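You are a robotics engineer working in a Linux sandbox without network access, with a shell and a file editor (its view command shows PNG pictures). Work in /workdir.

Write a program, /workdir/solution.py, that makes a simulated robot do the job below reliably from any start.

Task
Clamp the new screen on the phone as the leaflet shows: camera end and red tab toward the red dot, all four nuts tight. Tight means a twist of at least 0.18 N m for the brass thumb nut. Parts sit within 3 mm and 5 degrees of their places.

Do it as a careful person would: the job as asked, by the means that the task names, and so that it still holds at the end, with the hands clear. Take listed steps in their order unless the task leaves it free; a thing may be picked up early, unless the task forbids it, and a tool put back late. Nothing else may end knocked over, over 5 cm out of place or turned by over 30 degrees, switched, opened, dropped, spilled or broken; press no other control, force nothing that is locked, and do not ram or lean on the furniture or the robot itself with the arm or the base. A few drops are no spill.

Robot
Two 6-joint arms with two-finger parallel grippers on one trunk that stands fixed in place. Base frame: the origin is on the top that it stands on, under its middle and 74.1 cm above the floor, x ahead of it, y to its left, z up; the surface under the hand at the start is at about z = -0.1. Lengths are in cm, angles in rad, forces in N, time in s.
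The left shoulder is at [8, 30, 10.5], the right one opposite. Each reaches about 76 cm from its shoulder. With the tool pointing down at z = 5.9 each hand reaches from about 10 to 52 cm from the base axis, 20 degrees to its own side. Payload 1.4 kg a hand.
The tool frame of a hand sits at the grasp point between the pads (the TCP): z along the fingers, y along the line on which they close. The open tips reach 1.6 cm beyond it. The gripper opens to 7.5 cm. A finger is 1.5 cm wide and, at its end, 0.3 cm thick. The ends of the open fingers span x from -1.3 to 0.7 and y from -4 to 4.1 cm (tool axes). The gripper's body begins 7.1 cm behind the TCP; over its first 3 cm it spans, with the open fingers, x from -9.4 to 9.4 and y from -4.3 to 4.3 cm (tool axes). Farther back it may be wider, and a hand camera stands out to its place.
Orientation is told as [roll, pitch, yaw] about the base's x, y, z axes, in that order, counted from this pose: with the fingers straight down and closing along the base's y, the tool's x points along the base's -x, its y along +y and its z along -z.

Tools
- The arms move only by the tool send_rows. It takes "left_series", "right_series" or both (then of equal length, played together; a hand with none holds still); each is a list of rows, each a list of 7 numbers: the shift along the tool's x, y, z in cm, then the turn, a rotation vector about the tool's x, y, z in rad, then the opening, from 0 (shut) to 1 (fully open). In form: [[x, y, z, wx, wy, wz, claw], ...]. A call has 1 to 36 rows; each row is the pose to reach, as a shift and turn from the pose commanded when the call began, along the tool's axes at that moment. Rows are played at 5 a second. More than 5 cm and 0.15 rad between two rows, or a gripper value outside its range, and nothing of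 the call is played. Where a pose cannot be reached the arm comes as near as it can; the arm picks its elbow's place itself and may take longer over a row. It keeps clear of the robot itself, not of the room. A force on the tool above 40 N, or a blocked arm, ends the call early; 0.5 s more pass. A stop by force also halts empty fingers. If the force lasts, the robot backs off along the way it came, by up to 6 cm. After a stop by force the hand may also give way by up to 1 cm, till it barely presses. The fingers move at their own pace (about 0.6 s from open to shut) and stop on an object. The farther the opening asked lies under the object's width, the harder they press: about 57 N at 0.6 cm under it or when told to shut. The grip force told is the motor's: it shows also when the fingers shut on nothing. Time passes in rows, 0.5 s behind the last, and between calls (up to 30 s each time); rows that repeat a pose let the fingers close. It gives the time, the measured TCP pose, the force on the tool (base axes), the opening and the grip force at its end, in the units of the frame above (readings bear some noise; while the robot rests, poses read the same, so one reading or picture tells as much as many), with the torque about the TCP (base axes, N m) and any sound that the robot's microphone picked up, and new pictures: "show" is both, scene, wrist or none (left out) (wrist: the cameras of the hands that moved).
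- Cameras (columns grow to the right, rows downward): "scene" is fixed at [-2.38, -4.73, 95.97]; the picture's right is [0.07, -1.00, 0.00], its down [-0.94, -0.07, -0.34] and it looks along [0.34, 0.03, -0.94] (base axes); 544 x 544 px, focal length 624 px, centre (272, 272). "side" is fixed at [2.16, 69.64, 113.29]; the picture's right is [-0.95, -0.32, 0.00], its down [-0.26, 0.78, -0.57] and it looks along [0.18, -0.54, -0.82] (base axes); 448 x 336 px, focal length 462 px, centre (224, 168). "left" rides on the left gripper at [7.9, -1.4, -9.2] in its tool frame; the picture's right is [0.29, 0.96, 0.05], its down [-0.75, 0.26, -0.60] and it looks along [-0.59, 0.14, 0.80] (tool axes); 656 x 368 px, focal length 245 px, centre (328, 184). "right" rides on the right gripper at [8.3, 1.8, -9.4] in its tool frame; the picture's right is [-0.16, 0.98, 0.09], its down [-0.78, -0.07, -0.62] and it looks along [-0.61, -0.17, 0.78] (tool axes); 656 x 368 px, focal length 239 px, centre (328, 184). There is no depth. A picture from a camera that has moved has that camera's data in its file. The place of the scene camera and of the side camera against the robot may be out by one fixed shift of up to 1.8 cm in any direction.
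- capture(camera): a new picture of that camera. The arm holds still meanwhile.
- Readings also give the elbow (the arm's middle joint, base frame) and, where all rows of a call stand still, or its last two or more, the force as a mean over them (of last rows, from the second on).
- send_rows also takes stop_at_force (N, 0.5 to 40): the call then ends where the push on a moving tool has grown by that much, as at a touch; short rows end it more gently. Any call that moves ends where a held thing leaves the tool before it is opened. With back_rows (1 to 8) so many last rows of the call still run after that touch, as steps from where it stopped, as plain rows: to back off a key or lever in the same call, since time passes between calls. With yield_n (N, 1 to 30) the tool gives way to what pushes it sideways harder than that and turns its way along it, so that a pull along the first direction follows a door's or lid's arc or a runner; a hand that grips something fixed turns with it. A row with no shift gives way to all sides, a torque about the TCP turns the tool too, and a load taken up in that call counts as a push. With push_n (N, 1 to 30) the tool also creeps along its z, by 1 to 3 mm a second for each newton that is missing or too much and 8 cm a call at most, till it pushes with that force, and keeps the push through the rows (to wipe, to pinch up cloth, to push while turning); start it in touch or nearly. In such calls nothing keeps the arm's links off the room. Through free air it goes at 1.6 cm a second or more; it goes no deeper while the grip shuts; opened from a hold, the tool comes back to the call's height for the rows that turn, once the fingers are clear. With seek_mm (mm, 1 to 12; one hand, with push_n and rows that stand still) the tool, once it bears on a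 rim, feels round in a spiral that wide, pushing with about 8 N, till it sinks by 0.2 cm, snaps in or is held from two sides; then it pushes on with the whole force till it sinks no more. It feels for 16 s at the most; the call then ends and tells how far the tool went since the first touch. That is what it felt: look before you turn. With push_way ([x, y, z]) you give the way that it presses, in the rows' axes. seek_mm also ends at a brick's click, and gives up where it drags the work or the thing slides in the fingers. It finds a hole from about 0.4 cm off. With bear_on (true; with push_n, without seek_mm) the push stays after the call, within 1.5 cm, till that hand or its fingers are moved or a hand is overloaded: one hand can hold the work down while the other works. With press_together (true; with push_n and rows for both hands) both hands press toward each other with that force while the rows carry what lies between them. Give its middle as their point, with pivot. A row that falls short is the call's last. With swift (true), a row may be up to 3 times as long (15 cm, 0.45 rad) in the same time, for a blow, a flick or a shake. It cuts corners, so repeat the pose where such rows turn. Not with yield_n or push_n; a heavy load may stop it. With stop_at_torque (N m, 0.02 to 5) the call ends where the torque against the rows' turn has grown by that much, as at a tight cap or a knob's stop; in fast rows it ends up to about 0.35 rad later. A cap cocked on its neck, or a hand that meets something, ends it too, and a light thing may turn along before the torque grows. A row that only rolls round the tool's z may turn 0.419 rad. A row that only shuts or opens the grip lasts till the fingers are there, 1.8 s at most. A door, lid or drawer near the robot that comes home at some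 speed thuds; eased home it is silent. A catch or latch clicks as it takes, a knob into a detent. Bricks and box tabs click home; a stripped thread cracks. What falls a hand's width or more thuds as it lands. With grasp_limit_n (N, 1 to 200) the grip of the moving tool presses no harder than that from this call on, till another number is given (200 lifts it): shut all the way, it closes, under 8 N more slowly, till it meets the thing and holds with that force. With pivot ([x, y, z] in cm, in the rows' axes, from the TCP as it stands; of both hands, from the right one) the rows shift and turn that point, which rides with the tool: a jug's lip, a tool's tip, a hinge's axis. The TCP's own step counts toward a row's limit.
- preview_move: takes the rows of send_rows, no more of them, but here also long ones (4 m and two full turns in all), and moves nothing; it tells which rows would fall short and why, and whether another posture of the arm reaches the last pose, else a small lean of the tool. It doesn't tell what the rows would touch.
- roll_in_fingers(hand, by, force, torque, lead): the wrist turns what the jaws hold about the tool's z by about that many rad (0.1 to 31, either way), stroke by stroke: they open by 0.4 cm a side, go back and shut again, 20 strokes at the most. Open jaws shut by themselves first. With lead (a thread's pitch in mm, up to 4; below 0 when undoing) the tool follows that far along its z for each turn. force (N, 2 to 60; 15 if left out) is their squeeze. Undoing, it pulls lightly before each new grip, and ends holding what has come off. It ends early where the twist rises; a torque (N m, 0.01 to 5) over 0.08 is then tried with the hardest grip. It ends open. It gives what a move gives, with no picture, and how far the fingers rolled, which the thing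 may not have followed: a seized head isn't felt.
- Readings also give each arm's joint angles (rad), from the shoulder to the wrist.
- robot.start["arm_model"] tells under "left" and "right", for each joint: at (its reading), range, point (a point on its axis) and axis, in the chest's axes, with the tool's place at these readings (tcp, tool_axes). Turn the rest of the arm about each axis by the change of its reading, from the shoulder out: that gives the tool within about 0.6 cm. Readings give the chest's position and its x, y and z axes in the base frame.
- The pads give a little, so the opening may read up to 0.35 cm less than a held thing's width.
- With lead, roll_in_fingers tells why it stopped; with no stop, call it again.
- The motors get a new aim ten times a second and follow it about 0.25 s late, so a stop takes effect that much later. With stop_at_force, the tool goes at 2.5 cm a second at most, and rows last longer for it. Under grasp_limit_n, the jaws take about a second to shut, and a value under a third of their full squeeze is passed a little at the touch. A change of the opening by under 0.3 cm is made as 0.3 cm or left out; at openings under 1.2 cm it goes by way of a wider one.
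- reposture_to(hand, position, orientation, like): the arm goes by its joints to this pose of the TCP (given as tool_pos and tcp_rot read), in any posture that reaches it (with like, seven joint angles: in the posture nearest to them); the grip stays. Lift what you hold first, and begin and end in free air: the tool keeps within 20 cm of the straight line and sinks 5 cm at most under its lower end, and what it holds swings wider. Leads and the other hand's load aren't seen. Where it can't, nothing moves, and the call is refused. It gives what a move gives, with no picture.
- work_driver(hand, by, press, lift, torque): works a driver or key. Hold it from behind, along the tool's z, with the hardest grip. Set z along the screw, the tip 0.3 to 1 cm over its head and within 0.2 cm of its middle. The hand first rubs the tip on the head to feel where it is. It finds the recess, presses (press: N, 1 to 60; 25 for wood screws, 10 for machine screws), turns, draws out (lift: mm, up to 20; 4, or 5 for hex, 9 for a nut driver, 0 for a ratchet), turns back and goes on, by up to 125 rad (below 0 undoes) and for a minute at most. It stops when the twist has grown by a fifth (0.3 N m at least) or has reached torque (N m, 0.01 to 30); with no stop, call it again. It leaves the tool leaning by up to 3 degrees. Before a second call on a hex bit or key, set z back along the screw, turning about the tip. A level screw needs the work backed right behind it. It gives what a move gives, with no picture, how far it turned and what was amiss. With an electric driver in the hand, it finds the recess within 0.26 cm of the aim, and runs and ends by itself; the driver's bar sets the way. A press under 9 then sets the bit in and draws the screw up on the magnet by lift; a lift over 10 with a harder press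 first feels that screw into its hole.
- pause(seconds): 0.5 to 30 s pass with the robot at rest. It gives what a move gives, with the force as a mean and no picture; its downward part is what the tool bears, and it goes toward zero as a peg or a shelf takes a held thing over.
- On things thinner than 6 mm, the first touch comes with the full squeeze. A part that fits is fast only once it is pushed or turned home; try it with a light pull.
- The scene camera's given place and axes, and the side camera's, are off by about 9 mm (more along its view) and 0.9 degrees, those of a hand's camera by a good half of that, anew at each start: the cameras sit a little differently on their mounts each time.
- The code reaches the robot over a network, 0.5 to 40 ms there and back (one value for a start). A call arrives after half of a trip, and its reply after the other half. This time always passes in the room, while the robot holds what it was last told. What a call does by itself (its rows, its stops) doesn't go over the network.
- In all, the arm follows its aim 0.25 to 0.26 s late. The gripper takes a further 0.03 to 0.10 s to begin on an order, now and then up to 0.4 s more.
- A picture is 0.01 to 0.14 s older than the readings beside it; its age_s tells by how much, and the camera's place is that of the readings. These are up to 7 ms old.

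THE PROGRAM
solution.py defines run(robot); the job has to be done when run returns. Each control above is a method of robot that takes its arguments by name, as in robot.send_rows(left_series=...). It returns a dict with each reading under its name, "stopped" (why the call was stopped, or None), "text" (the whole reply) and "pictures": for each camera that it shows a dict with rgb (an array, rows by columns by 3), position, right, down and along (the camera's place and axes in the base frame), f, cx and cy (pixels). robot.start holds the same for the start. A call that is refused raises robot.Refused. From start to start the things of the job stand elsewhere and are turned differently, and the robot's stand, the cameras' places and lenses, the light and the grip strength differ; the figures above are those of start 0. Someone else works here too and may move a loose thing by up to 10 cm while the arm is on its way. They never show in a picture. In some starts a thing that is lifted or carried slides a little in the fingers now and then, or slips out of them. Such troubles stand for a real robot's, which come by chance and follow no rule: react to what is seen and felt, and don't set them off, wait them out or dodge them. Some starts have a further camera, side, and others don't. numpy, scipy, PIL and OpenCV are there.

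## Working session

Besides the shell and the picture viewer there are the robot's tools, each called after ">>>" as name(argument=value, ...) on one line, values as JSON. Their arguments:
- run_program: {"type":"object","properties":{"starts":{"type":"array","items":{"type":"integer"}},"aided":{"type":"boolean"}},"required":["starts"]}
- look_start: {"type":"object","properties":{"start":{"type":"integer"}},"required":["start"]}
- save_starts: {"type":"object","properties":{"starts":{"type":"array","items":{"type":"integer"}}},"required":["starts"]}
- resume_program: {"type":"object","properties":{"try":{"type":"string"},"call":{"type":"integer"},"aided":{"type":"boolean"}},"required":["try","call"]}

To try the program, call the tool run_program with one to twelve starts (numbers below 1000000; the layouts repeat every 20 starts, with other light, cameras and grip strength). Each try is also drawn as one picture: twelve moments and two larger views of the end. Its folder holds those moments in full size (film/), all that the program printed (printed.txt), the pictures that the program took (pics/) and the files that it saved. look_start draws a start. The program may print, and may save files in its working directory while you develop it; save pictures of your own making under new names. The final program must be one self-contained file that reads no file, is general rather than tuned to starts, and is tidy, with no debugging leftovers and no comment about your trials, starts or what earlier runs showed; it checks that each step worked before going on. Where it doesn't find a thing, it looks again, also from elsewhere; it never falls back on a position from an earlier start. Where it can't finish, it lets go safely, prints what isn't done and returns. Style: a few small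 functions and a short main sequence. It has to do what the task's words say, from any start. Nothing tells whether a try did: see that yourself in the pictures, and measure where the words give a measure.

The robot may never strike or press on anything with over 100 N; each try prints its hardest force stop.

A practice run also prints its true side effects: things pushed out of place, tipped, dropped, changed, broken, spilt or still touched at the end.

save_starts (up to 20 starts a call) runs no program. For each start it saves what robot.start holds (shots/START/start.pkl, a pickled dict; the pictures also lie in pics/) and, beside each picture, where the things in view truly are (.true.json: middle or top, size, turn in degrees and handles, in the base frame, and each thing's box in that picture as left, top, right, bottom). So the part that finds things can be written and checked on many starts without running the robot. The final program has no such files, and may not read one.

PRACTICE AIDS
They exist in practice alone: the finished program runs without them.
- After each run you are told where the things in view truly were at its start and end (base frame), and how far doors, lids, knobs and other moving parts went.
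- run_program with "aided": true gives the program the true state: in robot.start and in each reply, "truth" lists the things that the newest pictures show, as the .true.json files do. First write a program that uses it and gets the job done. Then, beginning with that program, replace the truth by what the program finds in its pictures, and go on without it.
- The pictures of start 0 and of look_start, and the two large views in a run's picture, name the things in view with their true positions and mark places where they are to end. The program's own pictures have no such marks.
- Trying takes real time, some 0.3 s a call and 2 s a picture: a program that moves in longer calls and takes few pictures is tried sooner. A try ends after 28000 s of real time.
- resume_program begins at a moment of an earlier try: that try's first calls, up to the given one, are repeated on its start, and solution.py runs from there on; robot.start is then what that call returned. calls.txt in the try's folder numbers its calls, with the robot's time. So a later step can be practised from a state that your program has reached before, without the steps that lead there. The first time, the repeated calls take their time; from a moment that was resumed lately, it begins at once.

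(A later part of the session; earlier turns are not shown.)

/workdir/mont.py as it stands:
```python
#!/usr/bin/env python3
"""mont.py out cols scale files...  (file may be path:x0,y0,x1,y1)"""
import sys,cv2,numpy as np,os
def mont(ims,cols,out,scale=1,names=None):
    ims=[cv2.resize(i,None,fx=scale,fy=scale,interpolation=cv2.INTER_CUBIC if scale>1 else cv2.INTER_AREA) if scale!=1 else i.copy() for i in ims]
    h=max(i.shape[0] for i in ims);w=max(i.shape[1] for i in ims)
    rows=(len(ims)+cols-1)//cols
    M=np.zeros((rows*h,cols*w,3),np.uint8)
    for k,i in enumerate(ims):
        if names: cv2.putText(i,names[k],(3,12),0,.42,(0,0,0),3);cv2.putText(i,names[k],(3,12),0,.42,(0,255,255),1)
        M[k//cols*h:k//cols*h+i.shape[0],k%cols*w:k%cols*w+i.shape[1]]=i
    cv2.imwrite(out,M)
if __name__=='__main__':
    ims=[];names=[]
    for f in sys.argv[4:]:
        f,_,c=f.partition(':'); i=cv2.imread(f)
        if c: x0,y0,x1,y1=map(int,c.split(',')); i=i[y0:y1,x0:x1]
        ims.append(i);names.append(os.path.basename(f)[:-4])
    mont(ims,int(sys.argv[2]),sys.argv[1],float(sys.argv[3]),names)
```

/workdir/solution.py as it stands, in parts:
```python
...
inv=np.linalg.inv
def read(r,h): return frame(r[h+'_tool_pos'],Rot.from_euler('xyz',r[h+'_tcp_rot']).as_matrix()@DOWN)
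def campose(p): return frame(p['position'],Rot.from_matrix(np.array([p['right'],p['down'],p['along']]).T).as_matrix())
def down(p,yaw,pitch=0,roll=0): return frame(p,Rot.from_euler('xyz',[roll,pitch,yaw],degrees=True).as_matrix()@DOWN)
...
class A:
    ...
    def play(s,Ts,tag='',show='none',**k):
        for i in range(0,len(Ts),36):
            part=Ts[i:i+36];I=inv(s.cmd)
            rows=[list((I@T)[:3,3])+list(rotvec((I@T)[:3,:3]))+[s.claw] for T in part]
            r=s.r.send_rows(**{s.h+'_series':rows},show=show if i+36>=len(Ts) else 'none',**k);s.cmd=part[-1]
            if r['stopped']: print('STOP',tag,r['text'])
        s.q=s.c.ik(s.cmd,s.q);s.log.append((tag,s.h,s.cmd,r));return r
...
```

```bash
cd /workdir; mkdir -p src
cat > src/10_geometry.py <<'EOF'
"""Clamp the new screen on the phone: phone, screen, pad, sleeves, plate, nuts.

Lengths are in cm and angles in rad; a pose is a 4 x 4 matrix.
"""
from collections import namedtuple
from itertools import product

import cv2
import numpy as np
from numpy.linalg import inv, norm
from scipy.spatial.transform import Rotation

UP = np.array([0.0, 0.0, 1.0])
FINGERS_DOWN = np.diag([-1.0, 1.0, -1.0, 1.0])
CORNERS = ((1, 1), (-1, 1), (-1, -1), (1, -1))


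class Trouble(Exception):
    """A step did not work."""


# ---------------------------------------------------------------- poses

def frame(shift=(0, 0, 0), turn=(0, 0, 0)):
    pose = np.eye(4)
    pose[:3, :3] = cv2.Rodrigues(np.array(turn, float))[0]
    pose[:3, 3] = shift
    return pose


def difference(a, b):
    """Shift and turn that lead from pose a to pose b, in the axes of a."""
    step = inv(a) @ b
    return np.r_[step[:3, 3], Rotation.from_matrix(step[:3, :3]).as_rotvec()]


def apply(pose, points):
    return np.asarray(points) @ pose[:3, :3].T + pose[:3, 3]


def raised(pose, height):
    return frame(height * UP) @ pose


def scaled(pose, factor):
    return frame(pose[:3, 3] * (factor - 1)) @ pose


def heading(pose):
    return np.arctan2(pose[1, 0], pose[0, 0])


def levelled(pose):
    return frame(pose[:3, 3], heading(pose) * UP)


def tilt(pose):
    return np.arccos(np.clip(abs(pose[2, 2]), 0, 1))


def apart(a, b):
    """Level distance between two poses."""
    return norm(a[:2, 3] - b[:2, 3])


def tool_at(point, yaw=0.0, lean=0.0):
    """Fingers down at a point; a lean tips them away from the hand's camera."""
    return frame(point, yaw * UP) @ frame(turn=(0, -lean, 0)) @ FINGERS_DOWN


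EOF
cat > src/20_shapes.py <<'EOF'
# ---------------------------------------------------------------- shapes

GREEN, RED, WARM, PALE, DARK, ANY = range(6)    # how a face differs from its surroundings


class Solid:
    """An upright convex prism. Its outline shows as `tone`, the rim of its top as `rim`."""

    def __init__(self, ring, low, high, tone, rim=None):
        self.ring, self.low, self.high, self.tone, self.rim = np.array(ring, float), low, high, tone, rim
        sides = np.roll(self.ring, -1, 0) - self.ring
        lengths = norm(sides, axis=1)
        self.along = np.c_[sides / lengths[:, None], 0 * lengths]
        self.out = np.cross(self.along, UP)
        counts = (lengths / 0.3).astype(int) + 1
        self.side = np.repeat(np.arange(len(counts)), counts)
        share = np.concatenate([(np.arange(n) + 0.5) / n for n in counts])
        self.marks = np.c_[self.ring[self.side] + share[:, None] * sides[self.side], 0 * share]

    def vertices(self):
        return np.array([[x, y, z] for x, y in self.ring for z in (self.low, self.high)])

    def edges(self, eye):
        """Rows of point, direction, inward direction and tone for the edges that face the eye."""
        if self.tone is None:
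            return np.zeros((0, 10))
        facing = (((eye[:2] - self.ring) * self.out[:, :2]).sum(1) > 0) & (self.high > self.low)
        near, along, out = facing[self.side], self.along[self.side], self.out[self.side]
        one = np.ones(len(near))
        rows = [np.c_[self.marks + self.high * UP, along, -out, self.tone * one][~near],
                np.c_[self.marks + self.low * UP, along, np.outer(one, UP), self.tone * one][near]]
        if self.rim is not None:
            rows.append(np.c_[self.marks + self.high * UP, along, -out, self.rim * one][near])
        for corner in self.ring[facing != np.roll(facing, 1)]:
            rows += [[[*corner, z, *UP, *(self.ring.mean(0) - corner), 0, self.tone]]
                     for z in np.arange(self.low + 0.15, self.high - 0.1, 0.2)]
        return np.vstack(rows)

    def hides(self, eye, points, margin=0.12):
        planes = np.vstack([self.out, UP, -UP])
        gap = np.r_[(self.out[:, :2] * self.ring).sum(1) + margin, self.high - 0.02, -self.low] - points @ planes.T
        rate = (eye - points) @ planes.T + 1e-9
        return np.where(rate < 0, gap / rate, 0).max(1) < np.where(rate > 0, gap / rate, 1).min(1)


def box(x, y, half_x, half_y, *rest, radius=0.0):
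    arc = np.linspace(0, np.pi / 2, 5 if radius else 1)
    return Solid([[x + a * (half_x - radius) + radius * np.cos(t + k * np.pi / 2),
                   y + b * (half_y - radius) + radius * np.sin(t + k * np.pi / 2)]
                  for k, (a, b) in enumerate(CORNERS) for t in arc], *rest)


def disc(x, y, radius, *rest):
    count = 16 if radius < 0.5 else 32
    arc = np.arange(count) * 2 * np.pi / count
    return Solid(np.c_[np.cos(arc), np.sin(arc)] * radius / np.cos(np.pi / count) + [x, y], *rest)


def visible_edges(solids, eye):
    rows = [solid.edges(eye) for solid in solids]
    owner = np.repeat(np.arange(len(rows)), [len(r) for r in rows])
    rows = np.vstack(rows)
    seen = np.ones(len(rows), bool)
    for k, solid in enumerate(solids):
        if solid.high > solid.low:
            seen &= (owner == k) | ~solid.hides(eye, rows[:, :3])
    return rows[seen]


class Fingers:
    """The outline of the open fingers as the hand's camera sees it, in the tool's frame."""
    low = high = 0
    LINE = np.array([[-5.309, 0.219, -4.033], [-0.527, -0.032, 1.271], [0.803, 0.04, 1.48],
                     [0.678, 0.326, 1.132], [0.691, 0.76, -1.34], [0.687, 2.476, -5.447]])
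    STRETCHES = ((0.35, 0.93, 12, (0, 1, 0)), (0.25, 0.75, 4, (0, 1, 0)), (0.45, 0.55, 3, (0, 0, -1)),
                 (0.1, 0.85, 10, (0, -1, 0)), (0.08, 0.85, 14, (0, -1, 0)))

    def __init__(self, width):
        self.half = np.array([0, width / 2, 0])

    def edges(self, eye):
        rows = np.array([[*(a + t * (b - a) + self.half), *(b - a), *inward, DARK]
                         for a, b, (*span, inward) in zip(self.LINE, self.LINE[1:], self.STRETCHES)
                         for t in np.linspace(*span)])
        return np.vstack([rows, rows * ([1, -1, 1] * 3 + [1])])

    def hulls(self):
        knee = [[-2.9, 0.1, -1.3], [0.7, 0.1, -1.3]]
        root = [[0.7, 0.3, -7], [0.7, 2.9, -6], [-7, 0.3, -7]]
        pieces = np.vstack([self.LINE[1:5], knee]), np.vstack([self.LINE[[0, 4, 5]], knee, root])
        body = np.array([[x, y, z] for x, z in ((1.2, -6.4), (-9, -6.4), (1.2, -10)) for y in (-6.5, 6.5)])
        return [(piece + self.half) * [1, side, 1] for piece in pieces for side in (-1, 1)] + [body]


EOF
cat > src/30_vision.py <<'EOF'
# ---------------------------------------------------------------- fitting shapes to pictures

Fit = namedtuple("Fit", "pose share count")     # share and count of the edge points that were met


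def tones(colour):
    red, green, blue = np.moveaxis(np.maximum(colour, 0), -1, 0)
    total = red + green + blue + 30
    return np.stack([(green - np.maximum(red, blue)) / total / 0.06, (red - np.maximum(green, blue)) / total / 0.1,
                     (red - blue) / total / 0.15, np.log(red + 20) / 0.15, -np.log(total) / 0.25, 0 * total])


class Photo:
    """A picture, the pose of its camera, and a mask of what is covered by the hand."""

    def __init__(self, picture):
        self.rgb = cv2.GaussianBlur(np.asarray(picture["rgb"], np.float32), (0, 0), 0.7)
        self.focal, self.centre = picture["f"], np.array([picture["cx"], picture["cy"]]) - 0.5
        axes = np.transpose([picture["right"], picture["down"], picture["along"]])
        self.pose = frame(picture["position"], Rotation.from_matrix(axes).as_rotvec())
        self.covered = np.ones(self.rgb.shape[:2], np.uint8)
        self.covered[4:-4, 4:-4] = 0

    def pixels(self, points):
        return points[..., :2] / np.maximum(points[..., 2:], 0.5) * self.focal + self.centre

    def index(self, pixels):
        height, width = self.covered.shape
        return (np.clip(pixels[..., 1] + 0.5, 0, height - 1).astype(int),
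                np.clip(pixels[..., 0] + 0.5, 0, width - 1).astype(int))

    def cover(self, pose, hulls):
        for points in hulls:
            hull = cv2.convexHull(self.pixels(apply(inv(self.pose) @ pose, points)).round().astype(np.int32))
            cv2.fillConvexPoly(self.covered, hull, 1)
            cv2.polylines(self.covered, [hull], True, 1, 6)

    def outline(self, solids, view):
        """Points, pixels, outward normals and tones of the solids' edges; view is their pose in the camera."""
        rows = visible_edges(solids, inv(view)[:3, 3])
        at, ahead, inside = (self.pixels(apply(view, rows[:, :3] + 0.01 * step))
                             for step in (0, rows[:, 3:6], rows[:, 6:9]))
        normal = (ahead - at)[:, ::-1] * [1, -1]
        normal *= (-np.sign(((inside - at) * normal).sum(1)) / (norm(normal, axis=1) + 1e-12))[:, None]
        return rows[:, :3], at, normal, rows[:, 9].astype(int)

    def nearest_edges(self, at, normal, tone, reach):
        """How far along each normal the picture has an edge of the right tone, and how clear it is."""
        steps = np.arange(-reach - 2.5, reach + 2.6, 0.5)
        lines, aside = at[:, None] + steps[:, None] * normal[:, None], (normal[:, ::-1] * [0.7, -0.7])[:, None]
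        colour = sum(cv2.remap(self.rgb, (lines + k * aside).astype(np.float32), None, cv2.INTER_CUBIC,
                               borderMode=cv2.BORDER_REPLICATE) for k in (-1, 1)) / 2
        each = np.arange(len(at))
        level = tones(colour)[tone, each]
        right_way = np.where((tone == ANY)[:, None], 1, np.clip(level[:, 2:-8] - level[:, 8:-2], 0, 1))
        slope, steps = norm(colour[:, 6:-4] - colour[:, 4:-6], axis=2), steps[6:-6]
        before, here, after = slope[:, :-2], slope[:, 1:-1], slope[:, 2:]
        clear = (here >= before) * (here > after) * (here > 4) * right_way[:, 1:-1] * here / (here + 15)
        best = each, (clear * np.exp(-0.8 * (steps / reach) ** 2)).argmax(1)
        between = np.clip((after - before) / np.maximum(2 * here - before - after, 1e-3), -1, 1) / 4
        return (steps + between)[best], clear[best] * (clear[best] > 0.15)

    def slide(self, solids, view, span):
        """The view, shifted by up to span to where the tones suit the outline best."""
        points, _, normal, tone = self.outline(solids, view)
        some = np.flatnonzero(tone != ANY)
        some = some[::len(some) // 150 + 1]
        points, normal, tone = apply(view, points[some]), normal[some], tone[some]
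        across = np.linspace(-span, span, 21)
        ray = points.mean(0) / norm(points.mean(0))
        shifts = np.array([[x, y, 0] + d * ray for x, y, d in product(across, across, across[2::4])])
        at = self.pixels(points + shifts[:, None])
        gap = 1.5 + 0.07 * span * self.focal / points[:, 2].mean()
        level = tones(self.rgb)
        contrast = level[(tone, *self.index(at - gap * normal))] - level[(tone, *self.index(at + gap * normal))]
        score = (np.clip(contrast, -1, 1) * (self.covered[self.index(at)] == 0)).mean(1)
        return frame(shifts[np.argmax(score - 0.03 * norm(shifts, axis=1) / span)]) @ view

    def fit(self, solids, guess, scale, doubt, span=0.0, reaches=(8, 5, 3, 2, 2)):
        """The pose of the solids, near a guess that has these six standard deviations."""
        start = scaled(inv(self.pose) @ guess, 1 / scale)
        view = self.slide(solids, start, span) if span else start
        firmness = 1 / np.square(doubt)
        for reach in reaches:
            outline = self.outline(solids, view)
            seen = (self.covered[self.index(outline[1])] == 0) & (apply(view, outline[0])[:, 2] > 2)
            if seen.sum() < 10:
                return Fit(guess, 0.0, 0)
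            points, at, normal, tone = (values[seen] for values in outline)
            off, clear = self.nearest_edges(at, normal, tone, reach)
            rays = apply(view, points)
            pull = (np.c_[normal, -(normal * rays[:, :2]).sum(1) / rays[:, 2]] * self.focal / rays[:, 2:]) @ view[:3, :3]
            rates, step, moved = np.c_[pull, np.cross(points, pull)], np.zeros(6), difference(start, view)
            for width in (1, 0.6, 0.35, 0.25, 0.25):
                weighted = rates.T * clear / (1 + ((off - rates @ step) / (width * reach)) ** 2) ** 2 / (0.4 * reach) ** 2
                step = np.linalg.solve(weighted @ rates + np.diag(firmness), weighted @ off - firmness * moved)
            view = view @ frame(step[:3], step[3:])
        met = (clear > 0) & (abs(off - rates @ step) < 1)
        trace_fit(self, at + (rates @ step)[:, None] * normal, met)  #DEV
        return Fit(self.pose @ scaled(view, scale), met.mean(), met.sum())


EOF
cat > dev/t11.py <<'EOF'
import pickle,sys
for f in('10_geometry','20_shapes','30_vision'): exec(open(f'../src/{f}.py').read())
trace_fit=lambda *a:0
np.set_printoptions(precision=3,suppress=True,linewidth=190)
E=[];S=[]
for s in range(40):
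    st=pickle.load(open(f'../shots/{s}/start.pkl','rb'))
    for h in('left','right'):
        T=frame(st[h+'_tool_pos'],Rotation.from_euler('xyz',st[h+'_tcp_rot']).as_rotvec())@FINGERS_DOWN
        ph=Photo(st['pictures'][h]);f=ph.fit([Fingers(7.5)],T,1,[.5,.5,.5,.007,.007,.007],1.1)
        S.append(f.share)
        if f.share>.6: E.append(difference(T,f.pose))
print(np.round(S,2));print(np.mean(E,0),np.std(E,0),np.abs(E).max(0),len(E))
EOF
cd dev; time python3 t11.py
```

```text
[0.93 0.95 0.9  0.99 0.97 0.98 1.   1.   0.92 1.   0.91 0.97 0.92 1.   0.99 1.   0.99 0.95 0.99 1.   0.95 0.78 0.97 0.9  0.97 1.   1.   1.   1.   0.98 1.   1.   0.97 1.   0.98 0.97 0.97
 0.99 0.99 0.99 0.95 0.99 0.94 0.95 0.97 0.98 1.   0.99 0.93 0.99 0.93 0.98 0.9  1.   0.97 1.   0.95 0.99 1.   1.   0.94 0.76 0.98 0.88 0.97 0.99 1.   1.   1.   1.   1.   0.99 0.95 1.
 0.98 0.93 0.95 0.98 0.98 0.98]
[-0.132  0.043  0.134  0.001 -0.002 -0.   ] [0.421 0.317 0.538 0.005 0.004 0.003] [1.034 0.751 1.453 0.013 0.01  0.007] 80
real	0m2.174s
user	0m2.110s
sys	0m0.230s
```

```bash
cd /workdir; python3 - <<'EOF'
import re
p='src/20_shapes.py';s=open(p).read()
s=s.replace("""[[-5.309, 0.219, -4.033], [-0.527, -0.032, 1.271], [0.803, 0.04, 1.48],
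                     [0.678, 0.326, 1.132], [0.691, 0.76, -1.34], [0.687, 2.476, -5.447]]""","""[[-5.439, 0.219, -3.903], [-0.657, -0.032, 1.401], [0.673, 0.04, 1.61],
                     [0.548, 0.326, 1.262], [0.561, 0.76, -1.21], [0.557, 2.476, -5.317]]""")
open(p,'w').write(s)
EOF
cat > src/25_parts.py <<'EOF'
# ---------------------------------------------------------------- the parts, at scale 1
# A part's origin is the middle of its underside; that of the base lies on top of its slab.
# The red dot, the phone's camera and the red tab all lie toward -x.

SLAB, STUD_TOP = 1.45, 4.29
STUDS = [np.array([a * 5.029, b * 4.623, 0]) for a, b in CORNERS]
BASE = ([box(0, 0, 9.5, 5.983, 0, 0, PALE), box(0, 0, 5.822, 2.2, 0, 0.6, GREEN), disc(-8.345, 0, 0.678, 0.04, 0.04, RED)]
        + [box(a * 6.591, b * 2.616, 0.293, 0.994, 0, 2.116, GREEN) for a, b in CORNERS]
        + [box(a * 6.146, b * 3.317, 0.152, 0.293, 0, 2.116, GREEN) for a, b in CORNERS]
        + [disc(x, y, 0.288, 0, STUD_TOP, ANY) for x, y, _ in STUDS])


EOF
cat > src/40_arm.py <<'EOF'
# ---------------------------------------------------------------- one arm

class Arm:
    """An arm that is steered by its joints, so that their friction and zero errors can be made up for."""
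    JOINTS = [0, 1, 3, 4, 5, 6]
    SLACK = np.array([0.008, 0.022, 0.014, 0.012, 0.012, 0.012])    # how far friction keeps a joint from its aim

    def __init__(self, robot, side):
        self.robot, self.side = robot, side
        model, chest = robot.start["arm_model"][side], np.round(robot.start["chest position"], 1)
        self.zero, self.points, self.axes, limits = (np.array(model[key])[self.JOINTS]
                                                     for key in ("at", "point", "axis", "range"))
        self.points += chest
        self.lowest, self.highest = limits[:, 0] + 0.025, limits[:, 1] - 0.025
        self.tool = frame(model["tcp"] + chest, Rotation.from_matrix(np.transpose(model["tool_axes"])).as_rotvec())
        self.offset = np.zeros(6)                       # true minus read joint angles
        self.joints, self.claw = self.zero, 1.0
        self.note(robot.start)
        self.aim = self.joints
        self.mount = inv(self.pose()) @ Photo(robot.start["pictures"][side]).pose

    def note(self, reply):
        self.reply, self.width = reply, reply[self.side + "_gripper_width"]
        turn = Rotation.from_euler("xyz", reply[self.side + "_tcp_rot"]).as_rotvec()
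        rough = np.array(reply[self.side + "_joint angles"])[self.JOINTS]
        pose, rates = self.chain(rough)
        miss = difference(pose, frame(reply[self.side + "_tool_pos"], turn) @ FINGERS_DOWN)
        self.joints = rough + np.clip(np.linalg.solve(rates, miss), -0.01, 0.01)

    def chain(self, joints):
        """The tool's pose and its Jacobian, in the tool's axes."""
        pose, lines = np.eye(4), []
        for axis, point, angle in zip(self.axes, self.points, joints - self.zero):
            lines.append((pose[:3, :3] @ axis, apply(pose, point)))
            step = frame(turn=axis * angle)
            step[:3, 3] = point - step[:3, :3] @ point
            pose = pose @ step
        pose = pose @ self.tool
        axes, points = np.swapaxes(lines, 0, 1)
        return pose, np.hstack([np.cross(axes, pose[:3, 3] - points) @ pose[:3, :3], axes @ pose[:3, :3]]).T

    def pose(self, joints=None):
        """Where the tool truly is at these readings, by default the latest."""
        return self.chain((self.joints if joints is None else joints) + self.offset)[0]

    def solve(self, target, margin=0.0, joints=None):
        """Readings that bring the tool to the target, and by how much its joints' ends make it miss."""
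        if joints is None:
            bearing = np.arctan2(*(target[:2, 3] - self.points[0, :2])[::-1])
            twist = (heading(target @ FINGERS_DOWN) - bearing + np.pi) % (2 * np.pi) - np.pi
            joints = np.r_[bearing * self.axes[0, 2], self.zero[1:5], twist * self.axes[5, 2]]
        low, high, weight = self.lowest + margin, self.highest - margin, np.array([1, 1, 1, 5, 5, 5])
        for _ in range(25):
            joints = np.clip(joints, low, high)
            pose, rates = self.chain(joints + self.offset)
            miss, rates = difference(pose, target) * weight, rates * weight[:, None]
            step = np.linalg.lstsq(rates, miss, rcond=None)[0]
            free = ~((joints <= low) & (step < 0) | (joints >= high) & (step > 0))
            step = np.linalg.lstsq(rates * free, miss, rcond=None)[0]
            if abs(step).max() < 1e-4:
                break
            joints = joints + step * min(1, 0.5 / abs(step).max())
        return np.clip(joints, low, high), norm(miss)

    def send(self, aims, **options):
        """Play a list of joint aims."""
        for first in range(0, len(aims), 36):
            batch = np.clip(aims[first:first + 36], self.lowest, self.highest)
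            origin = self.chain(self.aim)[0]
            rows = [[*difference(origin, self.chain(aim)[0]).tolist(), float(self.claw)] for aim in batch]
            self.note(self.robot.send_rows(**{self.side + "_series": rows}, **options))
            self.aim = batch[-1]
            trace_move(self)  #DEV
            if self.reply["stopped"] or "out of reach" in self.reply["text"]:
                self.aim = self.joints
                raise Trouble(f"the {self.side} arm was stopped ({self.reply['stopped'] or 'out of reach'})")

    def line(self, start, target, pace):
        """Joint aims along a straight line from the joints `start` to a pose, `pace` cm to a row."""
        goal = self.solve(target, 0.015)[0]
        a, b = self.pose(start), self.pose(goal)
        swing = abs((goal - start) @ self.axes[:, 2]) + norm(a[:3, 2] - b[:3, 2]) + max(tilt(a), tilt(b)) * 0.3
        count = int(max(norm(a[:3, 3] - b[:3, 3]) / pace, swing / 0.11, abs(goal - start).max() / 0.15)) + 1
        aims = []
        for share in np.arange(1, count) / count:
            between = start + share * (goal - start)
            pose = self.pose(between)
            pose[:3, 3] = a[:3, 3] + share * (b - a)[:3, 3]
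            aims.append(self.solve(pose, 0.015, between)[0])
        return aims + [goal]

    def move(self, *targets, pace=3.0, **options):
        aims = [self.joints]
        for target in targets:
            aims += self.line(aims[-1], target, pace)
        lead = np.clip(np.diff(aims, axis=0) * 3, -0.7 * self.SLACK, 0.7 * self.SLACK)
        aims = list(aims[1:] + lead)
        self.send(aims + aims[-1:] * 2, **options)

    def look(self):
        photo = Photo(self.robot.capture(camera=self.side)["pictures"][self.side])
        photo.pose = self.pose() @ self.mount
        trace_photo(self, photo)  #DEV
        return photo


EOF
cat > src/45_survey.py <<'EOF'
# ---------------------------------------------------------------- where the base and the arms truly are

class Survey:
    """A Kalman filter over both arms' joint offsets, the pose of the base and the size of the parts."""
    NOISE = np.diag(np.square([0.1, 0.1, 0.1, 0.004, 0.004, 0.005]))
    DRIFT = np.diag(np.square([0.0005] * 12 + [0.015, 0.015, 0, 0.001, 0]))
    SHOVE = np.diag(np.square([0] * 12 + [1, 1, 0, 0.1, 0]))

    def __init__(self, arms, base, scale):
        self.arms = arms
        self.adopt(np.r_[np.zeros(12), base[:3, 3], heading(base), scale])
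        self.spread = np.diag(np.square([0] * 12 + [2, 2, 0.6, 0.03, 0.02]))
        for k, arm in enumerate(arms):      # the offsets turn the tool much more than they shift it
            shifts = arm.chain(arm.zero)[1][:3] / 0.8
            loose = np.diag(1 / np.square([0.04, 0.04, 0.04, 0.06, 0.06, 0.09]))
            self.spread[6 * k:6 * k + 6, 6 * k:6 * k + 6] = inv(loose + shifts.T @ shifts)

    def adopt(self, state):
        self.state, self.base, self.scale = state, frame(state[12:15], state[15] * UP), state[16]
        self.bench = state[14] - SLAB * self.scale
        self.arms[0].offset, self.arms[1].offset = state[:6], state[6:12]

    def update(self, arm, view):
        """Take in the pose of the base as the arm's camera sees it."""
        view, before = scaled(view, 1 / self.scale), self.state

        def misfit(state):
            self.adopt(state)
            return difference(arm.pose(), self.base @ inv(arm.mount @ scaled(view, self.scale)))

        state, spread = before, self.spread + self.DRIFT
        for turn in range(3):
            miss = misfit(state)
            rates = np.transpose([(misfit(state + step) - miss) / 1e-5 for step in np.eye(17) * 1e-5])
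            if turn == 0 and miss @ np.linalg.solve(rates @ spread @ rates.T + self.NOISE, miss) > 25:
                spread = spread + self.SHOVE
            gain = spread @ rates.T @ inv(rates @ spread @ rates.T + self.NOISE)
            if turn == 0: trace("survey miss", miss * [10, 10, 10, 1e3, 1e3, 1e3])  #DEV
            state = before - gain @ (miss + rates @ (before - state))
        self.spread = spread - gain @ rates @ spread
        self.adopt(state)


EOF
cat > dev/trace.py <<'EOF'
import pickle, os, time
np.set_printoptions(precision=2, suppress=True, linewidth=200)
TR = dict(n=0, log=None, robot=None, last=None, calls=0, t=0)
def trace(*a):
    if TR['log'] is None: TR['log'] = open('trace.txt', 'w')
    print(f"[{TR['calls']} {TR['t']:.0f}s]", *[round(float(x), 3) if isinstance(x, (float, np.floating)) else x for x in a], file=TR['log'], flush=True)
def trace_move(arm):
    r = arm.reply; TR['t'] = r['t']
    trace('  mv', arm.side[0], arm.pose()[:3, 3], 'lag', ((arm.aim - arm.joints) * 1000).round().astype(int), 'F', r[arm.side + '_ft_force'], 'w', arm.width, r[arm.side + '_grasp_force'],
          [(k, v) for k, v in r.items() if not k.startswith(('left_', 'right_', 'chest', 'text', 'truth', 'pictures')) and 'joints allow' not in k and k != 't' and v] or '')
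def trace_photo(arm, photo):
    os.makedirs('dbg', exist_ok=True)
    photo.name = f"dbg/{TR['calls']:04d}_{arm.side[0] if arm else 's'}"
    if arm: pickle.dump(dict(pic=TR['last'], pose=photo.pose, mount=arm.mount, width=arm.width, joints=arm.joints, offset=arm.offset, side=arm.side, state=TR['survey'].state if TR.get('survey') else None), open(photo.name + '.pkl', 'wb'))
def trace_fit(photo, at, met):
    if not hasattr(photo, 'name'): return
    if not hasattr(photo, 'im'):
        im = np.clip(photo.rgb[:, :, ::-1], 0, 255).astype(np.uint8)
        photo.im = cv2.resize(im, None, fx=2, fy=2, interpolation=cv2.INTER_CUBIC)
    for p, g in zip(at, met):
        cv2.circle(photo.im, tuple((np.clip((p + .5) * 2 - .5, -99, 3000) * 4).round().astype(int).tolist()), 3, (255, 0, 255) if g else (0, 255, 255), -1, cv2.LINE_AA, 2)
    cv2.imwrite(photo.name + '.jpg', photo.im, [cv2.IMWRITE_JPEG_QUALITY, 88])
class Spy:
    def __init__(s, robot): s.r = robot; s.start = robot.start; s.Refused = robot.Refused; s.truth = robot.start.get('truth'); TR['robot'] = s
    def __getattr__(s, name):
        def call(**k):
            r = getattr(s.r, name)(**k); TR['calls'] += 1
            if r.get('pictures'):
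                p = list(r['pictures'].values())[0]
                TR['last'] = dict(p, rgb=None, png=sorted(os.listdir('pics'), key=lambda f: (int(f.split('_')[0]), f.endswith('png')))[-1])
                s.truth = r.get('truth')
            return r
        return call
def true(name):
    return [(t['centre'], t['yaw'], t['tilt']) for t in (TR['robot'].truth or []) if name in t['name'].split()]
EOF
cat > dev/e3.py <<'EOF'
def run(robot):
    robot=Spy(robot);arms=[Arm(robot,s) for s in('left','right')]
    T={}
    for t in robot.start['truth']: T.setdefault(t['name'].split()[-1],[]).append(frame(t['centre'][:2]+[t['foot_top_z'][0]],np.radians(t['yaw'])*UP))
    sc=robot.start['truth'][0]['size'][0]/19
    sv=TR['survey']=Survey(arms,raised(T['base'][0],SLAB*sc),sc)
    trace('true',sv.state[12:])
    for arm in arms:
        ph=arm.look();f=ph.fit([Fingers(arm.width)],arm.pose(),1,[.5,.5,.5,.007,.007,.007],1.2);arm.mount=inv(f.pose)@ph.pose
    def view(arm,P,twist,back,h):
        yaw=np.arctan2(*(P[:2,3]-arm.points[0,:2])[::-1])+twist
        arm.move(tool_at([*P[:2,3],h],yaw)@frame([back,0,0]))
        ph=arm.look();ph.cover(arm.pose(),Fingers(arm.width).hulls());return ph
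    for arm in arms:
        home=arm.pose()
        for i,(tw,back,h) in enumerate(((0,4,11),(1.2,3,9),(-1.2,3,9),(0,8,8))):
            ph=view(arm,sv.base,tw,back,h);f=ph.fit(BASE,sv.base,sv.scale,[2,2,2,.1,.1,.1],3 if i<2 else 1,(20,14,10,8,5,3,2,2))
            trace('base',f.share,f.count);sv.update(arm,inv(ph.pose)@f.pose);trace(sv.state[:12]*1000,sv.state[12:16],sv.scale)
        for n in (['phone','screen','pad','plate'] if arm.side=='left' else ['sleeve','nut']):
            for P in [P for P in T[n] if 16<norm(P[:2,3]-arm.points[0,:2])<46 and norm(P[:2,3])>22][:2]:
                for tw,back,h in ((0,4,8),(1.,2,6),(-1.,1,6)):
                    ph=view(arm,P,tw,back,h+(n=='plate'));trace('view',n,ph.name,*P[:3,3],heading(P))
                arm.move(raised(arm.pose(),3))
        arm.move(home)
    print('done')
EOF
cat src/*.py dev/trace.py dev/e3.py > solution.py
```

```text
(no output)
```

>>> run_program(starts=[5,13,2], aided=true)

```text
start 5: the program ran to its end; ended at 123 s after 69 calls; force stops 0; side effects: none; picture: runs/007_start5/film.png
truly, at the start (base frame, cm): press base middle [24.9, 3.8, 2.2], turned 16.0 degrees; screenless phone middle [24.4, 22.9, 1.2], turned -178.0 degrees; red-tabbed screen middle [20.0, 30.7, 1.0], turned -163.0 degrees; orange press pad middle [35.2, 30.2, -0.1], turned -67.0 degrees; press plate middle [42.8, 6.2, 1.0], turned -78.0 degrees; white stop sleeve middle [25.7, -28.3, 0.7], turned -138.0 degrees; white stop sleeve middle [40.4, 17.7, 0.7], turned -92.0 degrees; white stop sleeve middle [39.6, -15.4, 0.7], turned -94.0 degrees; white stop sleeve middle [48.3, -18.2, 0.7], turned 38.0 degrees; brass thumb nut middle [40.5, -22.7, 0.0], turned -53.0 degrees; brass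 thumb nut middle [19.7, -11.9, 0.0], turned 107.0 degrees; brass thumb nut middle [12.2, -4.1, 0.0], turned 113.0 degrees; brass thumb nut middle [31.0, -4.6, 0.0], turned -174.0 degrees; screen press leaflet middle [59.0, 12.8, 11.7], turned -79.0 degrees; charge gauge middle [20.2, 46.8, 0.7], turned -78.0 degrees; lamp lens middle [38.1, 56.4, -0.1], turned -123.0 degrees
truly, at the end (base frame, cm): press base middle [24.9, 3.8, 2.2], turned 16.0 degrees; screenless phone middle [24.4, 22.9, 1.2], turned -178.0 degrees; red-tabbed screen middle [20.0, 30.7, 1.0], turned -163.0 degrees; orange press pad middle [35.2, 30.2, -0.1], turned -67.0 degrees; press plate middle [42.8, 6.2, 1.0], turned -78.0 degrees; white stop sleeve middle [25.7, -28.3, 0.7], turned -138.0 degrees; white stop sleeve middle [40.4, 17.7, 0.7], turned -92.0 degrees; white stop sleeve middle [35.3, -9.9, 0.7], turned -93.0 degrees; white stop sleeve middle [48.3, -18.2, 0.7], turned 38.0 degrees; brass thumb nut middle [40.5, -22.7, 0.0], turned -53.0 degrees; brass thumb nut middle [19.7, -11.9, 0.0], turned 107.0 degrees; brass thumb nut middle [12.2, -4.1, 0.0], turned 113.0 degrees; brass thumb nut middle [31.0, -4.6, 0.0], turned -174.0 degrees; screen press leaflet middle [59.0, 12.8, 11.7], turned -79.0 degrees; charge gauge middle [20.2, 46.8, 0.7], turned -78.0 degrees; lamp lens middle [38.1, 56.4, -0.1], turned -123.0 degrees
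done

start 13: the program ran to its end; ended at 107 s after 62 calls; force stops 0; side effects: none; picture: runs/007_start13/film.png
truly, at the start (base frame, cm): press base middle [19.8, -4.0, 2.0], turned -174.0 degrees; screenless phone middle [19.0, 22.7, 1.1], turned -162.0 degrees; red-tabbed screen middle [20.9, 31.5, 0.9], turned -173.0 degrees; orange press pad middle [31.1, 26.5, -0.3], turned -91.0 degrees; press plate middle [37.2, 9.6, 0.8], turned -87.0 degrees; white stop sleeve middle [33.8, -22.6, 0.5], turned 49.0 degrees; white stop sleeve middle [40.2, -16.7, 0.5], turned 117.0 degrees; white stop sleeve middle [20.5, -26.1, 0.5], turned -65.0 degrees; white stop sleeve middle [40.0, -10.9, 0.5], turned -45.0 degrees; brass thumb nut middle [11.5, -19.3, -0.1], turned 36.0 degrees; brass thumb nut middle [24.1, -20.3, -0.1], turned -178.0 degrees; brass thumb nut middle [32.9, -12.3, -0.1], turned -55.0 degrees; brass thumb nut middle [16.6, -25.5, -0.1], turned 170.0 degrees; green button middle [32.4, 52.8, -0.3], turned -32.0 degrees; screen press leaflet middle [54.8, 5.4, 11.8], turned -86.0 degrees; lamp lens middle [39.7, 61.5, -0.2], turned -85.0 degrees
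truly, at the end (base frame, cm): press base middle [19.8, -4.0, 2.0], turned -174.0 degrees; screenless phone middle [19.0, 22.7, 1.1], turned -162.0 degrees; red-tabbed screen middle [20.9, 31.5, 0.9], turned -173.0 degrees; orange press pad middle [31.1, 26.5, -0.3], turned -91.0 degrees; press plate middle [31.5, 11.7, 0.8], turned -88.0 degrees; white stop sleeve middle [33.8, -22.6, 0.5], turned 49.0 degrees; white stop sleeve middle [40.2, -16.7, 0.5], turned 117.0 degrees; white stop sleeve middle [20.5, -26.1, 0.5], turned -65.0 degrees; white stop sleeve middle [40.0, -10.9, 0.5], turned -45.0 degrees; brass thumb nut middle [11.5, -19.3, -0.1], turned 36.0 degrees; brass thumb nut middle [24.1, -20.3, -0.1], turned -178.0 degrees; brass thumb nut middle [32.9, -12.3, -0.1], turned -55.0 degrees; brass thumb nut middle [16.6, -25.5, -0.1], turned 170.0 degrees; screen press leaflet middle [54.8, 5.4, 11.8], turned -86.0 degrees; corner guard middle [8.8, 46.5, 0.2], turned -37.0 degrees
done

start 2: the program ran to its end; ended at 131 s after 76 calls; force stops 0; side effects: none; picture: runs/007_start2/film.png
truly, at the start (base frame, cm): press base middle [22.5, 12.9, 2.3], turned 6.0 degrees; screenless phone middle [33.2, 26.7, 1.0], turned 163.0 degrees; red-tabbed screen middle [32.8, 39.0, 0.8], turned -178.0 degrees; orange press pad middle [46.8, 29.2, -0.3], turned -94.0 degrees; press plate middle [43.4, 7.3, 0.9], turned -92.0 degrees; white stop sleeve middle [30.8, -0.5, 0.6], turned 125.0 degrees; white stop sleeve middle [26.7, -15.9, 0.6], turned -115.0 degrees; white stop sleeve middle [39.1, -21.2, 0.6], turned -179.0 degrees; white stop sleeve middle [22.3, -3.2, 0.6], turned -42.0 degrees; brass thumb nut middle [15.8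, -20.6, -0.1], turned 10.0 degrees; brass thumb nut middle [38.2, -9.8, -0.1], turned 55.0 degrees; brass thumb nut middle [45.8, -8.6, -0.1], turned 93.0 degrees; brass thumb nut middle [52.0, -15.0, -0.1], turned 40.0 degrees; corner guard middle [30.7, 51.7, 0.2], turned -89.0 degrees; charge gauge middle [36.3, 54.1, 0.5], turned -95.0 degrees; torch block middle [40.4, 55.8, -0.1], turned -162.0 degrees
truly, at the end (base frame, cm): press base middle [22.5, 12.9, 2.3], turned 6.0 degrees; screenless phone middle [33.2, 26.7, 1.0], turned 163.0 degrees; red-tabbed screen middle [32.8, 39.0, 0.8], turned -178.0 degrees; orange press pad middle [46.8, 29.2, -0.3], turned -94.0 degrees; press plate middle [43.4, 7.3, 0.9], turned -92.0 degrees; white stop sleeve middle [30.8, -0.5, 0.6], turned 125.0 degrees; white stop sleeve middle [26.7, -15.9, 0.6], turned -115.0 degrees; white stop sleeve middle [39.1, -21.2, 0.6], turned -179.0 degrees; white stop sleeve middle [22.3, -3.2, 0.6], turned -42.0 degrees; brass thumb nut middle [15.8, -20.6, -0.1], turned 10.0 degrees; brass thumb nut middle [38.2, -9.8, -0.1], turned 55.0 degrees; brass thumb nut middle [45.8, -8.6, -0.1], turned 93.0 degrees; brass thumb nut middle [52.0, -15.0, -0.1], turned 40.0 degrees; corner guard middle [30.7, 51.7, 0.2], turned -89.0 degrees; charge gauge middle [36.3, 54.1, 0.5], turned -95.0 degrees; torch block middle [40.4, 55.8, -0.1], turned -162.0 degrees
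done
```

```bash
cd /workdir; grep -v ' mv \|view' runs/007_start5/trace.txt | cut -c1-170 | head -26; for s in 13 2; do grep true runs/007_start$s/trace.txt;  grep -A1 miss runs/007_start$s/trace.txt | tail -1; done; grep ' mv ' runs/007_start5/trace.txt | head -5; cat > dev/lib.py <<'EOF'
import pickle,sys,glob,json,os,re
for f in sorted(glob.glob('/workdir/src/*.py')): exec(compile(open(f).read(),f,'exec'))
sys.path.append('/workdir');from mont import mont
np.set_printoptions(precision=3,suppress=True,linewidth=190)
def trace(*a): pass
def trace_fit(photo,at,met): photo.marks=getattr(photo,'marks',[])+[(at,met)]
def load(path):
    d=pickle.load(open(path if path.endswith('pkl') else path+'.pkl','rb'));run=os.path.dirname(os.path.dirname(path))
    d['pic']['rgb']=cv2.imread(f"{run}/pics/{d['pic']['png']}")[:,:,::-1]
    ph=Photo(d['pic']);ph.pose=d['pose'];ph.d=d;ph.tool=d['pose']@inv(d['mount']);ph.cover(ph.tool,Fingers(d['width']).hulls());return ph
def draw(ph,z=2,last=None):
    im=cv2.resize(np.clip(ph.rgb[:,:,::-1],0,255).astype(np.uint8),None,fx=z,fy=z,interpolation=cv2.INTER_CUBIC)
    for at,met in getattr(ph,'marks',[])[last:]:
        for p,g in zip(at,met): cv2.circle(im,tuple((np.clip((p+.5)*z-.5,-99,4000)*4).round().astype(int).tolist()),4,(255,0,255) if g else (0,255,255),-1,cv2.LINE_AA,2)
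    return im
def rect(ph,P,hx,hy,res,sc=1):
    x,y=np.meshgrid(np.arange(-hx,hx,res),-np.arange(-hy,hy,res))
    uv=ph.pixels(apply(inv(ph.pose)@P,np.stack([x,y,0*x],-1)*sc)).astype(np.float32)
    return np.clip(cv2.remap(ph.rgb,uv,None,cv2.INTER_CUBIC)[:,:,::-1],0,255).astype(np.uint8)
EOF
cat > dev/t12.py <<'EOF'
from lib import *
ims=[];run='../runs/007_start2'
L=[l.split()[3:] for l in open(run+'/trace.txt') if ' view ' in l]
for n,H in(('phone',.7),('screen',.25),('pad',1),('plate',.8)):
    l=[l for l in L if l[0]==n][0];ph=load(run+'/'+l[1]);v=list(map(float,l[2:]));sc=20.6/19
    im=rect(ph,frame([v[0],v[1],v[2]+H*sc],v[3]*UP),9,7 if n in('pad','plate') else 4.5,.02,sc);ims.append(im)
cv2.imwrite('../v/a.png',np.vstack([np.hstack(ims[:2]),np.hstack(ims[2:])]))
EOF
cd dev; python3 t12.py
```

```text
[0 0s] true [24.9   3.8   0.86  0.28  1.01]
[4 3s] base 0.947 648
[4 3s] survey miss [  -8.58  -13.62   -1.17  -61.39  -93.43 -104.04]
[4 3s] [ 14.84 -38.56  18.74 -69.16  65.85 107.05   0.     0.     0.     0.     0.     0.  ] [26.37  4.38  1.05  0.27] 1.008
[6 7s] base 0.924 621
[6 7s] survey miss [ 1.05 -1.57 -0.21 -2.47  3.19  7.93]
[6 7s] [ 15.79 -40.12  23.5  -70.48  64.98 107.61   0.     0.     0.     0.     0.     0.  ] [26.2   4.54  1.15  0.27] 0.998
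[8 12s] base 0.978 613
[8 12s] survey miss [ 0.72  0.23  0.17 -3.79  1.17 -6.26]
[8 12s] [ 15.51 -39.51  24.36 -73.01  65.81 108.23   0.     0.     0.     0.     0.     0.  ] [26.21  4.52  1.16  0.27] 0.995
[10 16s] base 0.966 430
[10 16s] survey miss [-0.32 -0.83 -1.4  -2.74  1.36  4.67]
[10 16s] [ 14.54 -31.39  14.67 -71.17  66.4  100.87   0.     0.     0.     0.     0.     0.  ] [26.38  4.4   1.12  0.27] 0.995
[34 58s] base 0.853 576
[34 58s] survey miss [-10.63 -11.69  -0.67   5.76  13.58   2.14]
[34 58s] [ 41.21 -33.26  22.62 -77.11  66.39 106.98 -17.91  23.48 -29.38  18.7    5.67   4.66] [25.66  3.91  0.97  0.25] 0.996
[36 62s] base 0.912 519
[36 62s] survey miss [  2.31   0.38   0.65 -10.41   7.63   5.41]
[36 62s] [ 46.07 -33.04  23.94 -78.7   66.36 104.7  -18.18  22.08 -23.09  20.32   6.9   14.68] [25.52  3.83  0.96  0.24] 0.994
[38 67s] base 0.956 581
[38 67s] survey miss [ 0.45 -0.79  0.42  5.43 -1.78 -6.22]
[38 67s] [ 45.98 -32.22  23.87 -79.43  66.38 106.21 -17.85  22.08 -21.34  20.15   8.28  11.16] [25.54  3.81  0.93  0.24] 0.994
[40 71s] base 0.835 446
[40 71s] survey miss [ 0.25 -0.86  1.62 -3.74 -5.76  6.32]
[40 71s] [ 52.07 -32.51  21.05 -76.35  66.35 104.69 -17.13  12.11  -8.53  15.59   7.27  20.96] [25.38  3.69  1.01  0.23] 0.995
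[0 0s] true [19.8  -4.    0.67 -3.04  0.94]
[33 58s] [ 22.73   5.97  -8.   -10.43   8.8  -16.76  -1.15  -0.28   3.23  13.5   34.12  25.26] [19.73 -4.13  0.81 -3.06] 0.935
[0 0s] true [22.5  12.9   0.77  0.1   1.08]
[47 82s] [  6.05  -7.82  10.93   0.1  -15.6   16.66   3.01  17.26  -0.49  35.16  60.56  -1.45] [22.25 12.71  0.79  0.07] 1.075
[3 3s]   mv l [22.22  7.38 10.8 ] lag [  5  14 -19  -5   9  10] F [-2.5, 3.8, -1.9] w 7.49 0.1 
[5 7s]   mv l [23.45  3.58  9.32] lag [ -8   8  13 -16 -14  11] F [0.3, -1.0, 0.8] w 7.49 0.1 
[7 12s]   mv l [27.9   7.29  8.88] lag [  1 -27  18 -16  -5 -10] F [2.2, -3.2, 1.6] w 7.49 0.1 
[9 16s]   mv l [21.28 10.84  8.01] lag [ -7 -19  13 -12  -6  11] F [1.5, -3.0, 0.5] w 7.49 0.1 
[11 18s]   mv l [20.88 24.36  8.17] lag [ -5  -9  14  11  -8 -10] F [1.3, -2.5, 1.3] w 7.49 0.0 
```

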